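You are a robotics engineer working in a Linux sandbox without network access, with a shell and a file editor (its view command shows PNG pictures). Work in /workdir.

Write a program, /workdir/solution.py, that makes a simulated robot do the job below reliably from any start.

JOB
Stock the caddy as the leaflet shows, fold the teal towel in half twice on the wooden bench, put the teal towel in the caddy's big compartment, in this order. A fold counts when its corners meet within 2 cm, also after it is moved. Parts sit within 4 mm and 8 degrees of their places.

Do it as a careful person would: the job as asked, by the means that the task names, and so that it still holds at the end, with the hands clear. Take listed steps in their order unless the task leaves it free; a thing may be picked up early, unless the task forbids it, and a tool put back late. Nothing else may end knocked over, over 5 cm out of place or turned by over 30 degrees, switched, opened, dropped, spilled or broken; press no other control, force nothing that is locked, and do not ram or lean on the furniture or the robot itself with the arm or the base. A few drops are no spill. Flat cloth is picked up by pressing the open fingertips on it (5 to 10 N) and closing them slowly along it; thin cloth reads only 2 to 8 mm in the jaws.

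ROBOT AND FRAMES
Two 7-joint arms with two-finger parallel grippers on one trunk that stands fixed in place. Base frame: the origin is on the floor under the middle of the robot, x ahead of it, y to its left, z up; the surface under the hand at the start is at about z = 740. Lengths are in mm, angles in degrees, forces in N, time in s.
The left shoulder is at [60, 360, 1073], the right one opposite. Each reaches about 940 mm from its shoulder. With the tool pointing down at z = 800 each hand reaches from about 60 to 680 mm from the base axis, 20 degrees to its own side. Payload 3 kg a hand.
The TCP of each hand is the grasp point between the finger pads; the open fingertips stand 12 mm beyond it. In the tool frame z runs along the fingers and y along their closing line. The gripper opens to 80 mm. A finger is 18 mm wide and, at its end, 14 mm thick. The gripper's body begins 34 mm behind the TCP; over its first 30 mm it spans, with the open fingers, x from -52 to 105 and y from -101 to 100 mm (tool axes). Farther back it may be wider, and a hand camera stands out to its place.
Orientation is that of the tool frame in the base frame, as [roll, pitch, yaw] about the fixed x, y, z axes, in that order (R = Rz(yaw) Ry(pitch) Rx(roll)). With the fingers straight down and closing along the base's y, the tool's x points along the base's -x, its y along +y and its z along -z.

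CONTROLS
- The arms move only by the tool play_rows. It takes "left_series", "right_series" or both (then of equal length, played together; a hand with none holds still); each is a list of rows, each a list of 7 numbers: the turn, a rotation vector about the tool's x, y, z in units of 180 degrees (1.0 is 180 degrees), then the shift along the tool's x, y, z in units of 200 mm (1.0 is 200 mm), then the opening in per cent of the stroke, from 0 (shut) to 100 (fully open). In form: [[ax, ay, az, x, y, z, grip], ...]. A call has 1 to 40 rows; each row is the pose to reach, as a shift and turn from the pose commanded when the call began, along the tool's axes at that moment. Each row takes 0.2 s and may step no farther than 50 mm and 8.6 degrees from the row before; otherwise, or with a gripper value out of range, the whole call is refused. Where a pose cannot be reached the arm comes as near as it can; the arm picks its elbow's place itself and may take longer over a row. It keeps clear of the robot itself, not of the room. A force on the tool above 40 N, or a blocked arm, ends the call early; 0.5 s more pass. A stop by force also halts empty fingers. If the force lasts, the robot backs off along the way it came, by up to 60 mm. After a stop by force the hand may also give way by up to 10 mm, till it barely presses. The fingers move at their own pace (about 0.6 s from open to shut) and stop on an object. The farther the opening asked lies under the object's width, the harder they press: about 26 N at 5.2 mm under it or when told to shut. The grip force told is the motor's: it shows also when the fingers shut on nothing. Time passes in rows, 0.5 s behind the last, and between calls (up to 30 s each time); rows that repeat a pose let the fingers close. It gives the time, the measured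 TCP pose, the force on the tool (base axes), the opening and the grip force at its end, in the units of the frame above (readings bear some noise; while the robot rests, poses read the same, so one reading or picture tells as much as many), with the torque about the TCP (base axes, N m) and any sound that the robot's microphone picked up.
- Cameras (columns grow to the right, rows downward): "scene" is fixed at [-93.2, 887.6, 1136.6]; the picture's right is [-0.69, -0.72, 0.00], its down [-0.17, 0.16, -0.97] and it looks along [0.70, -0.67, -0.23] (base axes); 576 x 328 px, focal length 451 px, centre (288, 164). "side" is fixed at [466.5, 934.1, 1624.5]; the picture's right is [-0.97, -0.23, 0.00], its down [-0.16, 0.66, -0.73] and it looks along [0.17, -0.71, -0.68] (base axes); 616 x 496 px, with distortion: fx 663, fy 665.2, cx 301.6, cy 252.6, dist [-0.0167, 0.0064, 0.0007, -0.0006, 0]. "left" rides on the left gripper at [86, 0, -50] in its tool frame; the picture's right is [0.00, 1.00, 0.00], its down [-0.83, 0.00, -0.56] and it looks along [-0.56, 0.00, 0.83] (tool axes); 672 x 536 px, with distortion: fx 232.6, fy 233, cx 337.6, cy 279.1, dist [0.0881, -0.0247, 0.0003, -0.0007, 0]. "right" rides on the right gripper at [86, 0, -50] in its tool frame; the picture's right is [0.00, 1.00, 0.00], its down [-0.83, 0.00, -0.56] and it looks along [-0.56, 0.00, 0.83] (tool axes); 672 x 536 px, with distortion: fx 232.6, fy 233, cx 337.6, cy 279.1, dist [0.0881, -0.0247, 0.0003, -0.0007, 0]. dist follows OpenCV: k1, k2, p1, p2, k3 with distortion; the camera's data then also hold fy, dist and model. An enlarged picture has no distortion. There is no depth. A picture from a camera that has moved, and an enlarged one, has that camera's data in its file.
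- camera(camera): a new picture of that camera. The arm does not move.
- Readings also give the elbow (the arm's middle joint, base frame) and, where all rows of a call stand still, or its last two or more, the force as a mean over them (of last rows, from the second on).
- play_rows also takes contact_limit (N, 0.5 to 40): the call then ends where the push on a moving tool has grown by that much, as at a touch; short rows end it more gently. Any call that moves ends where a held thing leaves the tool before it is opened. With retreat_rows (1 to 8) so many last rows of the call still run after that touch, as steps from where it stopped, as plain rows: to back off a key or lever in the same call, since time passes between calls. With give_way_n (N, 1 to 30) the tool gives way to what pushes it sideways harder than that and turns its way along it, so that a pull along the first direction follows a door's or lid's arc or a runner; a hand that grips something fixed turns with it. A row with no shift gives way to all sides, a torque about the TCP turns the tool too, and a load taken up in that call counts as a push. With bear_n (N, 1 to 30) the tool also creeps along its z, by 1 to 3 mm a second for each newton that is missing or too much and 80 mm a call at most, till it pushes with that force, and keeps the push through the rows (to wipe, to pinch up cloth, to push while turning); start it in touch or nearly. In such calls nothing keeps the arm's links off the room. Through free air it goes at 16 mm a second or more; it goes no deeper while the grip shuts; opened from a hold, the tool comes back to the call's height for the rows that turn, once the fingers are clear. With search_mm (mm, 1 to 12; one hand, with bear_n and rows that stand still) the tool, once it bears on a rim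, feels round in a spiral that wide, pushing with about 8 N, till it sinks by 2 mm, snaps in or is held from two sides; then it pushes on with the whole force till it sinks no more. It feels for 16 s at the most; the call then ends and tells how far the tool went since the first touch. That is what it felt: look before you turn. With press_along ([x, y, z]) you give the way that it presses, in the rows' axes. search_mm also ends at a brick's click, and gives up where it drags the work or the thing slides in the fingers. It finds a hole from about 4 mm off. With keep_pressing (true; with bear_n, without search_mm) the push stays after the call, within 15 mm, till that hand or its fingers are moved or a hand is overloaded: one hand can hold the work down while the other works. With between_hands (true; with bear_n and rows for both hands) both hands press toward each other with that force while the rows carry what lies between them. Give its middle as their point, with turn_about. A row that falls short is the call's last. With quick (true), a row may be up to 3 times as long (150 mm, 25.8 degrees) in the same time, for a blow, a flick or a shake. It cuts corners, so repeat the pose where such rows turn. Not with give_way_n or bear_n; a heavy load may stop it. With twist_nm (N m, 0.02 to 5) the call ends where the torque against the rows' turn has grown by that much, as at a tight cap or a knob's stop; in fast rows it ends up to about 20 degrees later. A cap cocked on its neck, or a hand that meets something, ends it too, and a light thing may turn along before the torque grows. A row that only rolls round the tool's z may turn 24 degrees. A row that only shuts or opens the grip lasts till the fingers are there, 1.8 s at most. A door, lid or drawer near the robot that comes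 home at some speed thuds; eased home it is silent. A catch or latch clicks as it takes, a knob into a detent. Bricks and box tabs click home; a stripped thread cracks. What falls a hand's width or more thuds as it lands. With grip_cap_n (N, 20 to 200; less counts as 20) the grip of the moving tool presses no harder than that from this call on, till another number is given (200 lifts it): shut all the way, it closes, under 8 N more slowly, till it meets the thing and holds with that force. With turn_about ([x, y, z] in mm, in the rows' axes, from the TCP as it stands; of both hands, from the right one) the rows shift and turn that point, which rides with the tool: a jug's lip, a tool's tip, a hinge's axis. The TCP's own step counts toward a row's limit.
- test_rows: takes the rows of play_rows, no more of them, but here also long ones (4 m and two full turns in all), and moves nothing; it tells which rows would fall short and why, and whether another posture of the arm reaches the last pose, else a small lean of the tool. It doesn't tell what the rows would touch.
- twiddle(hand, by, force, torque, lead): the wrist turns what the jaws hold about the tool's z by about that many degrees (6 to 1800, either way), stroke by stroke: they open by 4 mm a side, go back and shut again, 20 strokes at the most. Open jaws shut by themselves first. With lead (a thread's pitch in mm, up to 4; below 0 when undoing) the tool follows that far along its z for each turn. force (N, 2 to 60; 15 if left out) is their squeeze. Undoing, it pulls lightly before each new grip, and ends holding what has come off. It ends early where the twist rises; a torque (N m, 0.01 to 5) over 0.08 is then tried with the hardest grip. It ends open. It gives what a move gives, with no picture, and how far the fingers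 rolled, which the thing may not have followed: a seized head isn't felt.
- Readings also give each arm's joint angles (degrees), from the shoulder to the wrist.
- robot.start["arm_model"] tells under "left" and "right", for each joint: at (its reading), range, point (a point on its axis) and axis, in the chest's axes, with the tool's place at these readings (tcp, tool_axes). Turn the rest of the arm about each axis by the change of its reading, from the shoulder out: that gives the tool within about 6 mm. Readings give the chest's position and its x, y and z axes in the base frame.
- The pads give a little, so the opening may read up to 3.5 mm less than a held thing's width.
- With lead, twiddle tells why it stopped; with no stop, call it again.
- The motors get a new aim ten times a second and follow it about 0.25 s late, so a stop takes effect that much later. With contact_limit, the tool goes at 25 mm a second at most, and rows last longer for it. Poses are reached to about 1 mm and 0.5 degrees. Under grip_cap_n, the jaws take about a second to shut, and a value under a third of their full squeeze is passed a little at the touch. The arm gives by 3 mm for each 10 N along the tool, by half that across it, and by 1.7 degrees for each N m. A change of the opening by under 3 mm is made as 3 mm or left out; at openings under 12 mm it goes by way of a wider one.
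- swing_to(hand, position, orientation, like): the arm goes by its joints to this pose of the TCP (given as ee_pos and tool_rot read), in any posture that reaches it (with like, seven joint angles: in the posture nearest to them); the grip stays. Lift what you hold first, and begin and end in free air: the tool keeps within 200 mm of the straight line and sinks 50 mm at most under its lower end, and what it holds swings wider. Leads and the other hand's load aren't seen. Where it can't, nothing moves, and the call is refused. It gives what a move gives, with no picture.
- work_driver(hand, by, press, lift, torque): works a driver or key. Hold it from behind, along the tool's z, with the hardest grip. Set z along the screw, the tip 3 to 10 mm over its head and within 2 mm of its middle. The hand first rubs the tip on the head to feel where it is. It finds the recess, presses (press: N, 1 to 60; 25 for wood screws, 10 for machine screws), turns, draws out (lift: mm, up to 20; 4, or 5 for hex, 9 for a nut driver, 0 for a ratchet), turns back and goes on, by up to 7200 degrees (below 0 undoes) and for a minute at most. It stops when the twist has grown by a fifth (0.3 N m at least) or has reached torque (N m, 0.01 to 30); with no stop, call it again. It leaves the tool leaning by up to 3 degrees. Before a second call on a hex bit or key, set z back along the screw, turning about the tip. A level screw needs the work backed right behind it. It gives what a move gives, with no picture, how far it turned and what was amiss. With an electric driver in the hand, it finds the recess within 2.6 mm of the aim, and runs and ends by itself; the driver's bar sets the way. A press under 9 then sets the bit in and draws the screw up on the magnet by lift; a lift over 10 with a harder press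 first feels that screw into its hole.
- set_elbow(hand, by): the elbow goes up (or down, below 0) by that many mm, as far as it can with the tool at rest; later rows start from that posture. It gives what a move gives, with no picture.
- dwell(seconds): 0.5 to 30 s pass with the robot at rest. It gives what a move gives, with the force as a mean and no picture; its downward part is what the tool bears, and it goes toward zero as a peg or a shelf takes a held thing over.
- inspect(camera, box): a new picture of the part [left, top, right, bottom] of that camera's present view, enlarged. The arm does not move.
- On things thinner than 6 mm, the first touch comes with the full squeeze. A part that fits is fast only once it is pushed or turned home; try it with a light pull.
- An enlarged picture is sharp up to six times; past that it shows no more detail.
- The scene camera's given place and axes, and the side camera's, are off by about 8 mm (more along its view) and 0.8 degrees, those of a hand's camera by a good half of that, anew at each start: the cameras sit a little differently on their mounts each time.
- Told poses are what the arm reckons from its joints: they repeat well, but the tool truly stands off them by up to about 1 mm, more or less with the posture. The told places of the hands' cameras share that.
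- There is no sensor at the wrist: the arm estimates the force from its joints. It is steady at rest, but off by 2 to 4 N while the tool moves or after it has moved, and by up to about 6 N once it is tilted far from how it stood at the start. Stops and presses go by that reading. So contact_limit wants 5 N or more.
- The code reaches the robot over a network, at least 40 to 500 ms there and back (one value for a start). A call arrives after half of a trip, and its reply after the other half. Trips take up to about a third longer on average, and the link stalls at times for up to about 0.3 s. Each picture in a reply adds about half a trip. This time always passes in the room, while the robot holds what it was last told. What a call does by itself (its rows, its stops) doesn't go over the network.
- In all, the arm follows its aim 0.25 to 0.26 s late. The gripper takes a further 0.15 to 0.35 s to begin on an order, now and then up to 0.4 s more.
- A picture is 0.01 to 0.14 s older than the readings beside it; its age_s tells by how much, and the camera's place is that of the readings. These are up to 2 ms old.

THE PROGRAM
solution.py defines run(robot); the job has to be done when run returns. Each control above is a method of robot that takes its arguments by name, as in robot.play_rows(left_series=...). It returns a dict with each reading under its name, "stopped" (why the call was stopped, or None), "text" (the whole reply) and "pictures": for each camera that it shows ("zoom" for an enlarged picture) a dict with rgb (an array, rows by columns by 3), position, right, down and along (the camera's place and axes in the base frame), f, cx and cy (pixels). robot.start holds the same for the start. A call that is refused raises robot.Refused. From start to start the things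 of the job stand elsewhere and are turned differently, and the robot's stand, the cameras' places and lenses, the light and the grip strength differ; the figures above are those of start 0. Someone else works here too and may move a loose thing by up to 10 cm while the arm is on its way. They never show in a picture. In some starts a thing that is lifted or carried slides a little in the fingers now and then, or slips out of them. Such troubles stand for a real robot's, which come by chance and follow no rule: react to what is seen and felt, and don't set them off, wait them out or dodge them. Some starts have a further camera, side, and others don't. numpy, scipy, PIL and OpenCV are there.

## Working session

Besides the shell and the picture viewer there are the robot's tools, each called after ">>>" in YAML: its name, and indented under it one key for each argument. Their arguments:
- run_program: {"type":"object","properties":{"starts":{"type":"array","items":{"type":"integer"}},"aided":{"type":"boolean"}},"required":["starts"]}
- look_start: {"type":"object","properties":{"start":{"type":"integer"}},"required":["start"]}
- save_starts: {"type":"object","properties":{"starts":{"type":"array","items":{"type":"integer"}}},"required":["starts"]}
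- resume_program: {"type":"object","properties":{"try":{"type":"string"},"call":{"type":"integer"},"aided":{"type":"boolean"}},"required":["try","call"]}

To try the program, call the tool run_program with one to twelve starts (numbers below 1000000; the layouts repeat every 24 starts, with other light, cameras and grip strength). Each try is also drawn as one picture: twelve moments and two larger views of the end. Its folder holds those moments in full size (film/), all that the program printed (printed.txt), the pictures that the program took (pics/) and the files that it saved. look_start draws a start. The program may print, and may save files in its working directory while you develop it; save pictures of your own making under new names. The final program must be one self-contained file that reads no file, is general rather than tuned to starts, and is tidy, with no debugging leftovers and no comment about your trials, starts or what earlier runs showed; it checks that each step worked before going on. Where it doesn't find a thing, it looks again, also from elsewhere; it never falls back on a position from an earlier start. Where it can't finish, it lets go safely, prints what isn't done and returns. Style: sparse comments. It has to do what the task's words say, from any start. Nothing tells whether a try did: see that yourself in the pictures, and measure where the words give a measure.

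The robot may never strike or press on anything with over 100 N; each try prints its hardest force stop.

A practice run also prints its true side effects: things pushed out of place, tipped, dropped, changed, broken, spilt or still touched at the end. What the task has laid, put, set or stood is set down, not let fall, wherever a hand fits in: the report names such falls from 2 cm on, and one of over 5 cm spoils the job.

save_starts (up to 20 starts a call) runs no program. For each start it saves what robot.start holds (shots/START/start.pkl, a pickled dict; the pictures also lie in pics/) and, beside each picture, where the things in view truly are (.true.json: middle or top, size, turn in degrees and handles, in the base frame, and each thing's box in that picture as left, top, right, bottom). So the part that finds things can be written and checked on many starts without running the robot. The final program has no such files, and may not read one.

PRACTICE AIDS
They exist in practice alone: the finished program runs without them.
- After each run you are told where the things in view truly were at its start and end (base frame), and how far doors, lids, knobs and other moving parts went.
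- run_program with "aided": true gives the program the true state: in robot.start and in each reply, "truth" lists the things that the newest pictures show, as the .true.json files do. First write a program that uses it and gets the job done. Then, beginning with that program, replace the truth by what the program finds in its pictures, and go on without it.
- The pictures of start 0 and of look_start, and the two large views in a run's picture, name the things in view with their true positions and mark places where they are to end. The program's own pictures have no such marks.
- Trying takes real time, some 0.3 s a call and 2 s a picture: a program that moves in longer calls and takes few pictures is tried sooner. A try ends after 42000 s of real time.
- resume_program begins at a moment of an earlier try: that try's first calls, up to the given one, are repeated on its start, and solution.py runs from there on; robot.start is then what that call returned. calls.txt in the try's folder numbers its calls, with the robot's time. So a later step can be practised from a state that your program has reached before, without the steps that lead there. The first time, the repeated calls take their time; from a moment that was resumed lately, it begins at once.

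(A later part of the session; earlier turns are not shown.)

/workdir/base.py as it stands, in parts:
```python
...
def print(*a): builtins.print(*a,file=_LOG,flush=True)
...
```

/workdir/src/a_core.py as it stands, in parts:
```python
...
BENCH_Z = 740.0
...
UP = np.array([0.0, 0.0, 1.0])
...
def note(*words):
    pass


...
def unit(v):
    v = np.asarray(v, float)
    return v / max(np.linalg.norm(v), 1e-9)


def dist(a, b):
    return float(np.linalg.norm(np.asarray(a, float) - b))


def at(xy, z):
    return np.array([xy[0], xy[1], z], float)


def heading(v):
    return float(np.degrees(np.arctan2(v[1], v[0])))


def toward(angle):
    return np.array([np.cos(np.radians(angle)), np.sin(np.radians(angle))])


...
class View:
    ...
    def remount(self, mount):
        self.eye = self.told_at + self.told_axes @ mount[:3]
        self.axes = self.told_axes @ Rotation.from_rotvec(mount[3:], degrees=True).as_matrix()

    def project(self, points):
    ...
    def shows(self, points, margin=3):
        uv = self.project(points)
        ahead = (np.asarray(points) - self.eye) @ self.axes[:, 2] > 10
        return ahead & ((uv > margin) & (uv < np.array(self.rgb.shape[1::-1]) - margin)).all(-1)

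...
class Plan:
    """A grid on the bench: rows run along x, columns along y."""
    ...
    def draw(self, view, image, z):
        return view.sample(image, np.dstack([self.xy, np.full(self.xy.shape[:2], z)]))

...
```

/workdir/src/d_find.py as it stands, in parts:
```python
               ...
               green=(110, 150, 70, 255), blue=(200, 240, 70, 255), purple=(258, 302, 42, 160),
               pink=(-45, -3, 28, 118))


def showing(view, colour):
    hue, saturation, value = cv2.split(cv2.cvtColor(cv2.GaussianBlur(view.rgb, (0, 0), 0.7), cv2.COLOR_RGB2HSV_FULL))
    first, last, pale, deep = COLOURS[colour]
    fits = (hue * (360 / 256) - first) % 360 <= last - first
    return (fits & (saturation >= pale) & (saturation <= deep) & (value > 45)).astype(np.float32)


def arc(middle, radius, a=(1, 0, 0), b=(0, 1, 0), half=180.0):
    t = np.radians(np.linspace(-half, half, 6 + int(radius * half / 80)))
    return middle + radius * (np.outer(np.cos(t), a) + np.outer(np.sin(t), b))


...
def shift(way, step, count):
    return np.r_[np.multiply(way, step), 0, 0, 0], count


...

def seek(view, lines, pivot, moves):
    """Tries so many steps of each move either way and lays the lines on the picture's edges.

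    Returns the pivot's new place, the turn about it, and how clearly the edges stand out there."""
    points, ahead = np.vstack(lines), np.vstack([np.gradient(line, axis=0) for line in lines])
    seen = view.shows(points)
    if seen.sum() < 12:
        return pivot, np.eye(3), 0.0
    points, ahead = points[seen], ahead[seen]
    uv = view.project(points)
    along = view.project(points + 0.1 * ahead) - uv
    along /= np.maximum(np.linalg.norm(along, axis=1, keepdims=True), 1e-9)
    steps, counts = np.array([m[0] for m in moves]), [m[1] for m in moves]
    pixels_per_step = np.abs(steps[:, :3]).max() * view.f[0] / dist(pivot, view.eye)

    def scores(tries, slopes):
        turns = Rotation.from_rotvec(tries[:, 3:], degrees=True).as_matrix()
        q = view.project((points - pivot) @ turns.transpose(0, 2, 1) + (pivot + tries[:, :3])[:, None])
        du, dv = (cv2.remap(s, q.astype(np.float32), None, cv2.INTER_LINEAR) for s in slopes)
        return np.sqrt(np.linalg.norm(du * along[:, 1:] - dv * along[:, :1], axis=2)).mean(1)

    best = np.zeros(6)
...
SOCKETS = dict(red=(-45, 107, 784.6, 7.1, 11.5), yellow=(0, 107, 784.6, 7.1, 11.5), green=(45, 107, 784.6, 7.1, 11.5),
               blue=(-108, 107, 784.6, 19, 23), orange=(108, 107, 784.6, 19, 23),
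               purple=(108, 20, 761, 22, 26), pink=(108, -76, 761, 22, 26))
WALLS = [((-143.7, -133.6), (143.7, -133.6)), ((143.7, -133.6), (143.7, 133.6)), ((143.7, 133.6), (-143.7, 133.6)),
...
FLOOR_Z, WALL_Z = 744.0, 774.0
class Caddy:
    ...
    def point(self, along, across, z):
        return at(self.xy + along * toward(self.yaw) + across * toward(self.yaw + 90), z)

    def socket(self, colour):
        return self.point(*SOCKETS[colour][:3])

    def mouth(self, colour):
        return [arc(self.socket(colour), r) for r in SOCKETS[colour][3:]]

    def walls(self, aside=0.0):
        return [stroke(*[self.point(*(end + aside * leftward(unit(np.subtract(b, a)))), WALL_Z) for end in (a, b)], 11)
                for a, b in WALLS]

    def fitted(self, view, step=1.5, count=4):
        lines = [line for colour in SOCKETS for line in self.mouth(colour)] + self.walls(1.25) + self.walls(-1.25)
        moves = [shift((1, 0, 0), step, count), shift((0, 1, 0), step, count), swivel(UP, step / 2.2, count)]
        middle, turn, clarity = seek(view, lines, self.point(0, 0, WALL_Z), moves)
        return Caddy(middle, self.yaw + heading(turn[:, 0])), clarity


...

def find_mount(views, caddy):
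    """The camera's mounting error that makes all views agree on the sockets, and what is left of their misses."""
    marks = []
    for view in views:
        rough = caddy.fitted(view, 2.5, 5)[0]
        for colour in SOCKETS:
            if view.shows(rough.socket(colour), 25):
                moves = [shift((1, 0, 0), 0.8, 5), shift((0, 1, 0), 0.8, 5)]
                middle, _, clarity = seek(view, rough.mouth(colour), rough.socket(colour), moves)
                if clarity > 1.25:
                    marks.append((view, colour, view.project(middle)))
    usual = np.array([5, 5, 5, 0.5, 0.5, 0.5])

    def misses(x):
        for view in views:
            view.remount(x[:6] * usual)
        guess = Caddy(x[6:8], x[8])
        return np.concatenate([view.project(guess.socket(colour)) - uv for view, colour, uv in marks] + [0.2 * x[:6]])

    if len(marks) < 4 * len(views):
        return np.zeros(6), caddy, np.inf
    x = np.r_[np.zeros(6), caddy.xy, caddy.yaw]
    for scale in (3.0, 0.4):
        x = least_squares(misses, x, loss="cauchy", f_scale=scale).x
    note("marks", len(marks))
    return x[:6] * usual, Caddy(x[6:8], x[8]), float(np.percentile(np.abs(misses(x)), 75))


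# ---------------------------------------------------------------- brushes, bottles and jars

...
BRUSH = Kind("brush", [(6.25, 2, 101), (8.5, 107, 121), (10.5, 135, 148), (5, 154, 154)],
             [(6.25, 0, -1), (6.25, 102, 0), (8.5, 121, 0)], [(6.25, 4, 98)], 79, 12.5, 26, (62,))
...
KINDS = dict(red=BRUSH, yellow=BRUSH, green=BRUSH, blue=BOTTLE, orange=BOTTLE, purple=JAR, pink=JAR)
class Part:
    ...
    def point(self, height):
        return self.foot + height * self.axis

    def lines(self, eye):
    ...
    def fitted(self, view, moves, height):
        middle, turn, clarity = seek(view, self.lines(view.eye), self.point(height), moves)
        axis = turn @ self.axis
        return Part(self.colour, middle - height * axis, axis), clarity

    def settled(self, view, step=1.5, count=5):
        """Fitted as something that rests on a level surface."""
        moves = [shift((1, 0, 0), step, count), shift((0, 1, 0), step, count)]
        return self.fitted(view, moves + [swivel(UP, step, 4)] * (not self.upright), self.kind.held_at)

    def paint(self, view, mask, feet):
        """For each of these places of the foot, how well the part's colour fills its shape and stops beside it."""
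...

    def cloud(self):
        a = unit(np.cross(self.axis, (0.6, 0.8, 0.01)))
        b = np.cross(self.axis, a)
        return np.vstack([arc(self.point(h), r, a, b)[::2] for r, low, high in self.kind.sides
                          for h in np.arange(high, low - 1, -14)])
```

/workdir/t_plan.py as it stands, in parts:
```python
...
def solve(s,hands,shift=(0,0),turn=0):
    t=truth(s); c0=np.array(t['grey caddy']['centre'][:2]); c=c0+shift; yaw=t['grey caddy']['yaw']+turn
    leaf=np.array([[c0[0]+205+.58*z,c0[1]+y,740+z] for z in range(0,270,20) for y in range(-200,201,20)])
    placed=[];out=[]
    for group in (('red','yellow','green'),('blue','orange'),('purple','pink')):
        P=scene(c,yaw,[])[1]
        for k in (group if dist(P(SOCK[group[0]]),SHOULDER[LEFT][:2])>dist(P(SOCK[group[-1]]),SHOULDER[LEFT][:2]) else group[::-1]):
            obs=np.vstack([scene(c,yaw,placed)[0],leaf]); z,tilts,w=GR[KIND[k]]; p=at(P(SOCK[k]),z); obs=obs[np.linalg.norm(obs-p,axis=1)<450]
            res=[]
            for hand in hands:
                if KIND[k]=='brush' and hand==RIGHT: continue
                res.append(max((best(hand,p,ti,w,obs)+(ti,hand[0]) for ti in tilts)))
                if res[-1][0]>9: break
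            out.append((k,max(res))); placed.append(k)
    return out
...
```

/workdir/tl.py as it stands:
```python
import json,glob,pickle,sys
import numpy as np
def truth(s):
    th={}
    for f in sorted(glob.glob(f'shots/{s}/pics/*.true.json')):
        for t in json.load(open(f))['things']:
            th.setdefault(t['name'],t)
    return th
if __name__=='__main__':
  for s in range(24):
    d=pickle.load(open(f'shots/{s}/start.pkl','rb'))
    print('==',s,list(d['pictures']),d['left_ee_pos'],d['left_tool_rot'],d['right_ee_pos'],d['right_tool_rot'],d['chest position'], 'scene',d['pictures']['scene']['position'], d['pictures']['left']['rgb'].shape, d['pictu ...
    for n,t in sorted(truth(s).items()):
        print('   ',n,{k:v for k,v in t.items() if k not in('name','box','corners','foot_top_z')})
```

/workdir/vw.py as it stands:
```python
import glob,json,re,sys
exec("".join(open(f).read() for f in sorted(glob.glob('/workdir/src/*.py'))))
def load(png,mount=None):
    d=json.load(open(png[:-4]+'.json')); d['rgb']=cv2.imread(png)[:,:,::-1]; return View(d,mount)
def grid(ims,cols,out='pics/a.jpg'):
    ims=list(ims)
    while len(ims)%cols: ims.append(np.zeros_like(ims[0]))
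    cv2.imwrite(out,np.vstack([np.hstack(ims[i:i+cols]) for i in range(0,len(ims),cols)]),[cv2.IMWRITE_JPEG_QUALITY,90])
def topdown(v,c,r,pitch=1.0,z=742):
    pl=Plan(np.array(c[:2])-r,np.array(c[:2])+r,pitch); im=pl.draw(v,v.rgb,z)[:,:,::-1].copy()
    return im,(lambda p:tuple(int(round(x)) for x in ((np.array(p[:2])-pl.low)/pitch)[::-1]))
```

View /workdir/pics/a.jpg

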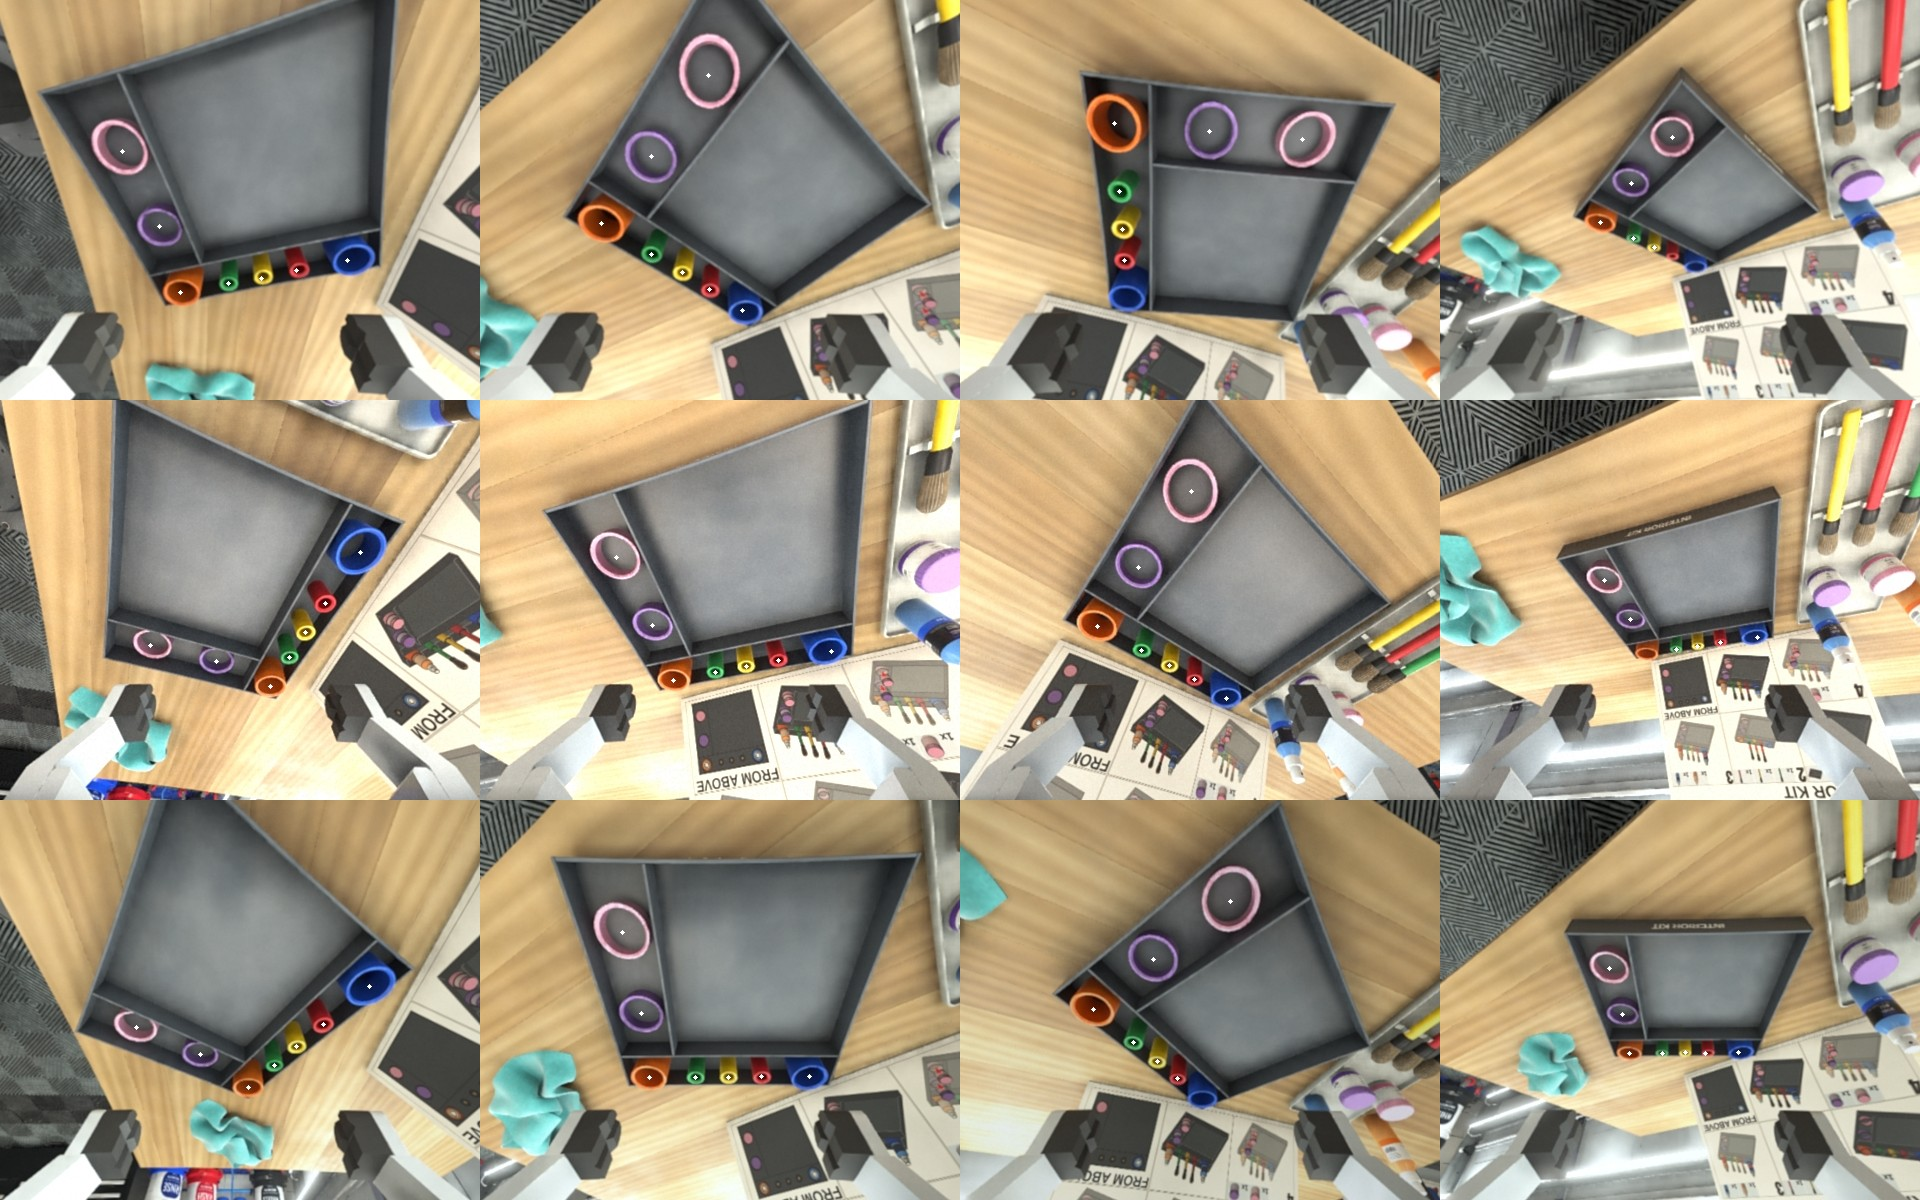

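```bash
cd /workdir && python3 - <<'EOF'
p='/workdir/src/d_find.py'; s=open(p).read()
old=s[s.index("def seek("):s.index("    uv = view.project(points)\n    along")]
new='''def seek(view, edges, pivot, moves):
    """Tries so many steps of each move either way and lays the edges on the picture's.

    An edge is a line and the change of colour toward its left, or None where any change will do.
    Returns the pivot's new place, the turn about it, and how clearly the edges stand out there."""
    points = np.vstack([line for line, _ in edges])
    ahead = np.vstack([np.gradient(line, axis=0) for line, _ in edges])
    tones = np.vstack([np.tile(np.zeros(3) if tone is None else unit(tone), (len(line), 1)) for line, tone in edges])
    seen = view.shows(points)
    if seen.sum() < 12:
        return pivot, np.eye(3), 0.0
    points, ahead, tones = points[seen], ahead[seen], tones[seen].astype(np.float32)
'''
s=s.replace(old,new)
s=s.replace('''        return np.sqrt(np.linalg.norm(du * along[:, 1:] - dv * along[:, :1], axis=2)).mean(1)
''','''        change = du * along[:, 1:] - dv * along[:, :1]
        size = np.where(tones.any(1), (change * tones).sum(2), np.linalg.norm(change, axis=2))
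        return np.sqrt(np.maximum(size, 0)).mean(1)
''')
s=s.replace('''    along /= np.maximum(np.linalg.norm(along, axis=1, keepdims=True), 1e-9)
''','''    along = (along / np.maximum(np.linalg.norm(along, axis=1, keepdims=True), 1e-9)).astype(np.float32)
''')
s=s.replace('''        return [arc(self.socket(colour), r) for r in SOCKETS[colour][3:]]
''','''        inner, outer = (arc(self.socket(colour), r) for r in SOCKETS[colour][3:])
        return [(inner[::-1], TONES[colour]), (outer, TONES[colour])]
''')
s=s.replace('''        lines = [line for colour in SOCKETS for line in self.mouth(colour)] + self.walls(1.25) + self.walls(-1.25)
''','''        edges = [edge for colour in SOCKETS for edge in self.mouth(colour)]
        edges += [(line, (-1, -1, -1)) for line in self.walls(1.25)]
        edges += [(line, None if i < 4 else (1, 1, 1)) for i, line in enumerate(self.walls(-1.25))]
''').replace("seek(view, lines, self.point(0, 0, WALL_Z), moves)","seek(view, edges, self.point(0, 0, WALL_Z), moves)")
s=s.replace('''               pink=(-45, -3, 28, 118))
''','''               pink=(-45, -3, 28, 118))
TONES = dict(red=(1, 0, 0), orange=(1, 0.3, 0), yellow=(1, 1, 0), green=(0, 1, 0), blue=(-0.2, 0.3, 1),
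             purple=(0.7, 0.3, 1), pink=(1, 0.7, 0.8))
''')
s=s.replace("seek(view, self.lines(view.eye), self.point(height), moves)","seek(view, [(line, None) for line in self.lines(view.eye)], self.point(height), moves)")
old=s[s.index("def find_mount("):s.index("# ---------------------------------------------------------------- brushes")]
new='''def socket_marks(view, caddy, step):
    rough = caddy.fitted(view, step, 5)[0]
    moves = [shift((1, 0, 0), step / 2, 5), shift((0, 1, 0), step / 2, 5)]
    fits = {c: seek(view, rough.mouth(c), rough.socket(c), moves) for c in SOCKETS if view.shows(rough.socket(c), 25)}
    return [(view, colour, view.project(middle)) for colour, (middle, _, clarity) in fits.items() if clarity > 1.5]


def find_mount(views, caddy):
    """The camera's mounting error that makes all views agree on the sockets, and their usual miss in pixels."""
    usual = np.array([5, 5, 5, 0.5, 0.5, 0.5])

    def misses(x):
        for view in views:
            view.remount(x[:6] * usual)
        guess = Caddy(x[6:8], x[8])
        return np.concatenate([view.project(guess.socket(colour)) - uv for view, colour, uv in marks] + [0.2 * x[:6]])

    x = np.r_[np.zeros(6), caddy.xy, caddy.yaw]
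    for step in (2.5, 1.0):
        marks = [mark for view in views for mark in socket_marks(view, Caddy(x[6:8], x[8]), step)]
        if len(marks) < 4 * len(views):
            return np.zeros(6), caddy, np.inf
        for scale in (3.0, 0.4):
            x = least_squares(misses, x, loss="cauchy", f_scale=scale).x
        miss = float(np.percentile(np.abs(misses(x)), 85))
    note("marks", len(marks))
    return x[:6] * usual, Caddy(x[6:8], x[8]), miss


'''
s=s.replace(old,new)
open(p,'w').write(s)
EOF
cat > t_c4.py <<'EOF'
exec(open('vw.py').read().replace('exec("".join(','exec((lambda s:s.replace("""    note("marks", len(marks))""","""    global MK; MK=(marks,misses(x))"""))("".join(').replace("*.py'))))","*.py')))))"))
from tl import truth
import pickle
np.set_printoptions(precision=2,suppress=True,linewidth=170)
out={}; allm=[]
for s in (1,2,3,5,7,11,16,17):
  for hand,a in (('left',2),('right',2)):
    vs=[load(f) for f in sorted(glob.glob(f'runs/040_start{s}/pics/*_{hand}.png'))[a:a+4]]
    t=truth(s)['grey caddy']; m,c,e=find_mount(vs,Caddy(np.array(t['centre'])+[5,-6,0],t['yaw']+1)); marks,r=MK
    fs=[c.fitted(v) for v in vs]
    print(s,hand,m,c.xy,round(c.yaw,2),round(e,2),len(marks),round(abs(r).max(),2),'fit',np.array([dist(k.xy,c.xy) for k,q in fs]),np.array([q for k,q in fs]))
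    out[s,hand]=(m,c.xy,c.yaw); allm.append((vs,marks,m,c))
pickle.dump(out,open('cal040.pkl','wb'))
N=list(SOCKETS); 
def res(x):
    r=[]
    for i,(vs,marks,m,c) in enumerate(allm):
        y=x[21+9*i:30+9*i]
        for v in vs: v.remount(y[:6])
        k=Caddy(y[6:8],y[8]); r+=[v.project(k.point(*x[3*N.index(n):][:3]))-uv for v,n,uv in marks]+[y[:6]/[5,5,5,.5,.5,.5]*.2]
    return np.concatenate(r+[(x[:21]-x0[:21])*.1])
x0=np.concatenate([SOCKETS[n][:3] for n in N]+[np.r_[m,c.xy,c.yaw] for _,_,m,c in allm])
o=least_squares(res,x0,loss='cauchy',f_scale=.3,max_nfev=6); print(N); print(o.x[:21].reshape(7,3))
EOF
time python3 t_c4.py
```

```text
1 left [-1.08  3.26 -4.32 -0.19 -0.36  0.49] [780.3   45.82] -124.0 0.23 28 0.44 fit [0.   0.3  0.18 0.17] [3.05 3.47 3.23 2.64]
1 right [ 0.76 -0.8  -5.04  0.01  0.12 -0.04] [779.76  44.08] -123.43 0.18 28 0.38 fit [0.18 0.12 0.12 0.  ] [3.   3.16 3.19 2.38]
2 left [-1.7   2.47 -9.69  0.09 -0.03 -0.03] [802.33 133.31] -92.19 0.2 28 0.56 fit [0.18 0.17 0.12 0.53] [3.17 3.36 3.61 2.54]
2 right [ 2.05 -0.04 -1.11  0.15  0.13  0.54] [801.17 132.48] -92.63 0.19 28 0.59 fit [0.22 0.   0.27 0.53] [2.37 3.26 2.92 2.66]
3 left [-2.87 -1.54 -0.95 -0.4   0.19  0.01] [742.96  41.78] 105.42 0.15 28 0.43 fit [0.12 0.12 0.12 0.18] [3.46 3.42 3.19 2.56]
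3 right [-3.79  2.77  3.3   0.18 -0.23  0.13] [743.47  41.9 ] 105.42 0.17 28 0.31 fit [0.12 0.12 0.   0.  ] [3.71 3.53 3.48 2.71]
5 left [ 2.29 -1.83 13.43 -0.18 -0.23 -0.11] [733.46 -22.25] -162.04 0.22 28 0.54 fit [0.18 0.   0.17 0.12] [3.21 3.38 3.54 2.55]
5 right [ 0.83  0.75 -8.83  0.44 -0.11  0.35] [735.26 -22.02] -161.97 0.2 28 0.36 fit [0.17 0.22 0.18 0.42] [3.24 3.24 3.23 2.34]
7 left [-0.78 -1.43 -5.74  0.34 -0.45  0.19] [732.71  38.9 ] 26.68 0.21 28 0.43 fit [0.12 0.25 0.   0.12] [3.62 3.46 3.42 2.58]
7 right [ 4.17  4.5  -0.82 -0.22  0.27  0.03] [732.9   38.51] 26.51 0.21 28 0.49 fit [0.12 0.22 0.18 0.3 ] [3.72 3.89 3.6  3.1 ]
11 left [-2.29  2.92  7.66 -0.04 -0.43 -0.63] [736.05 -32.51] 68.19 0.2 28 0.37 fit [0.17 0.12 0.   0.  ] [3.88 3.93 3.59 3.22]
11 right [ 0.32 -3.64 -7.59 -0.3   0.27 -0.32] [737.22 -32.15] 68.26 0.19 28 0.39 fit [0.   0.   0.12 0.17] [3.8  3.44 3.41 2.59]
16 left [ 3.57 -0.3   0.06 -0.03 -0.43  0.01] [729.98 -28.15] 7.33 0.16 28 0.45 fit [0.18 0.   0.17 0.17] [3.66 3.4  3.38 2.56]
16 right [-1.46 -1.59 -9.93  0.24  0.35 -0.42] [730.39 -26.97] 7.5 0.16 28 0.4 fit [0.   0.12 0.27 0.22] [3.08 3.11 3.26 2.27]
17 left [-0.51 -4.16  3.13  0.4  -0.2   0.09] [741.69 -45.4 ] -121.33 0.15 28 0.46 fit [0.13 0.17 0.17 0.18] [3.09 3.51 3.36 2.62]
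17 right [ 0.52 -3.25  3.43 -0.15  0.01  0.39] [742.31 -44.02] -121.46 0.15 28 0.43 fit [0.12 0.   0.   0.35] [4.06 3.95 4.   3.02]
['red', 'yellow', 'green', 'blue', 'orange', 'purple', 'pink']
[[ -44.89  106.96  784.68]
 [   0.03  106.96  784.68]
 [  44.97  106.95  784.73]
 [-107.87  106.95  784.56]
 [ 107.94  106.92  784.46]
 [ 107.9    20.06  761.78]
 [ 107.92  -75.8   761.64]]
real	1m7.048s
user	1m4.227s
sys	0m6.485s
```

```bash
cd /workdir
sed -i 's/purple=(108, 20, 761, 22, 26), pink=(108, -76, 761, 22, 26)/purple=(108, 20, 761.7, 22, 26), pink=(108, -76, 761.7, 22, 26)/' src/d_find.py
cat >> src/d_find.py <<'EOF'


def spot_part(view, colour, caddy):
    """The likeliest place of a loose part in this view, standing or lying, or None."""
    mask = showing(view, colour)
    socket = np.vstack([arc(at(caddy.socket(colour), z), SOCKETS[colour][4] + 7) for z in (FLOOR_Z, SOCKETS[colour][2])])
    if view.shows(socket, -150).all():
        cv2.fillConvexPoly(mask, cv2.convexHull(view.project(socket).astype(np.int32)), 0)
    kind = KINDS[colour]
    radius, low, high = kind.painted[-1]
    plan = Plan(caddy.xy - (330, 420), caddy.xy + (290, 700), 3.0)
    poses = [(UP, FLOOR_Z - 2)] * (kind is not BRUSH)
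    poses += [(at(toward(a), 0), BENCH_Z + kind.sides[0][0] + 9 * (kind is BRUSH)) for a in range(0, 360, 10)]
    near = cv2.dilate(mask, np.ones((5, 5), np.uint8))
    found = []
    for axis, z in poses:
        middle = axis * (low + high) / 2
        spots = plan.xy[plan.draw(view, near, z + middle[2]) > 0.5]
        if len(spots):
            spots = spots[::len(spots) // 1500 + 1]
            feet = np.column_stack([spots - middle[:2], np.full(len(spots), z)])
            scores = Part(colour, feet[0], axis).paint(view, mask, feet)
            found.append((scores.max() + 0.25 * axis[2], Part(colour, feet[scores.argmax()], axis)))
    found = [part for score, part in sorted(found, key=lambda f: -f[0])[:6] if score > 0.45]
    fits = [part.settled(view, 2.0) for part in found]
    fits = [(clarity + 0.3 * part.upright, part) for part, clarity in fits if part.seen(view, mask)]
    return max(fits, key=lambda f: f[0])[1] if fits else None
EOF
python3 - <<'EOF'
p='/workdir/src/d_find.py'; s=open(p).read()
s=s.replace('''    def cloud(self):''','''    def seen(self, view, mask=None):
        return self.paint(view, showing(view, self.colour) if mask is None else mask, self.foot[None])[0] > 0.35

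    def cloud(self):''')
open(p,'w').write(s)
EOF
cat > t_p1.py <<'EOF'
exec(open('vw.py').read())
from tl import truth
import pickle,time
np.set_printoptions(precision=1,suppress=True,linewidth=170)
C=pickle.load(open('cal040.pkl','rb')); ims=[]
for s in (1,2,3,5,7,11,16,17):
    m,xy,yaw=C[s,'left']; c=Caddy(xy,yaw); fs=sorted(glob.glob(f'runs/040_start{s}/pics/*_left.png'))[-4:]; vs=[load(f,m) for f in fs]; T=truth(s); print('==',s,end=' '); t=time.time()
    im=[v.rgb[:,:,::-1].copy() for v in vs]
    for k in KINDS:
        p=spot_part(vs[0],k,c); tr=np.array(T[k+' '+KINDS[k].name]['centre'])
        if p is None: print(k,'NONE',end=' '); continue
        half={'brush':77,'bottle':61,'jar':24}[p.kind.name]
        print(k[:2],p.point(half)-tr,'' if p.upright else round(heading(p.axis)),'%.2f'%p.paint(vs[0],showing(vs[0],k),p.foot[None])[0],end=' ')
        for v,i in zip(vs,im):
            for l in p.lines(v.eye):
                for uv in v.project(l[v.shows(l)]): cv2.circle(i,tuple(np.round(uv*8).astype(int)),5,(255,0,255),-1,cv2.LINE_AA,3)
    print(round(time.time()-t,1))
    if s in(5,16): ims+=im[1:]
grid(ims,3)
EOF
python3 t_p1.py
```

```text
== 1 re [-0.   1.2 -2.8] -1 0.98 ye [-0.8  0.6 -2.8] 0 1.00 gr [ 0.2  1.5 -2.8] -1 1.00 bl [ 1.  -1.6 -2. ]  0.75 orange NONE pu [ 0.6 -0.7 -2. ]  0.61 pink NONE 4.1
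== 2 re [-0.5  2.2 -2.8] 0 0.99 ye [-0.3  1.7 -2.8] 0 1.00 gr [-0.4  2.5 -2.8] 0 1.00 bl [-0.1  2.6 -2. ]  0.50 or [-2.8  1.6  2. ]  0.66 pu [ 0.7  2.  -2. ]  0.67 pi [ 194.7 -299.2   -7.3] 46 0.45 3.6
== 3 re [-0.9 -2.  -2.8] 0 1.00 ye [-0.5 -2.5 -2.8] 0 1.00 gr [-1.  -1.6 -2.8] 0 1.00 bl [ 0.6 -1.4 -2. ]  0.50 or [-4.4 -2.3  2. ]  0.63 pu [ 0.9 -1.9 -2. ]  0.80 pi [ 0.3 -1.1 -2. ]  0.94 3.7
== 5 re [-1.6 -2.4 -2.8] 0 1.00 ye [-1.9 -3.  -2.8] 0 1.00 gr [-1.4 -1.9 -2.8] 0 1.00 bl [-0.8 -3.2 -2. ]  0.58 or [-3.3 -2.9  2. ]  0.36 pu [-0.5 -3.7 -2. ]  0.72 pink NONE 3.7
== 7 re [ 0.1  0.  -2.8] 0 1.00 ye [-0.2 -0.4 -2.8] 0 1.00 gr [ 0.1  0.6 -2.8] 0 1.00 bl [ 1.4 -0.9 -2. ]  0.45 or [ 1.3 -0.4 -2. ]  0.36 pu [ 1.1 -0.8 -2. ]  0.85 pi [ 1.2  0.  -2. ]  0.91 3.7
== 11 re [-0.9 -1.4 -2.8] 0 1.00 ye [-0.8 -1.9 -2.8] 0 1.00 gr [-1.1 -1.  -2.8] 0 1.00 bl [ 1.1 -0.4 -2. ]  0.59 or [-3.2 -2.2  2. ]  0.65 pu [ 0.6 -1.3 -2. ]  0.78 pink NONE 3.2
== 16 re [ 0.2 -1.1 -2.8] 0 1.00 ye [ 0.1 -1.7 -2.8] 0 1.00 gr [ 0.7 -0.9 -2.8] -1 1.00 bl [-2.1 -1.3  2. ]  0.50 orange NONE pu [ 1.5 -2.7 -2. ]  0.86 pink NONE 3.0
== 17 re [ 0.4 -2.1 -2.8] 0 1.00 ye [ 0.3 -2.6 -2.8] 0 0.97 gr [ 0.3 -1.7 -2.8] 0 1.00 bl [ 1.5 -2.9 -2. ]  0.57 or [-358.7   90.8    2. ]  0.36 pu [ 1.7 -2.9 -2. ]  0.76 pink NONE 3.2
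```

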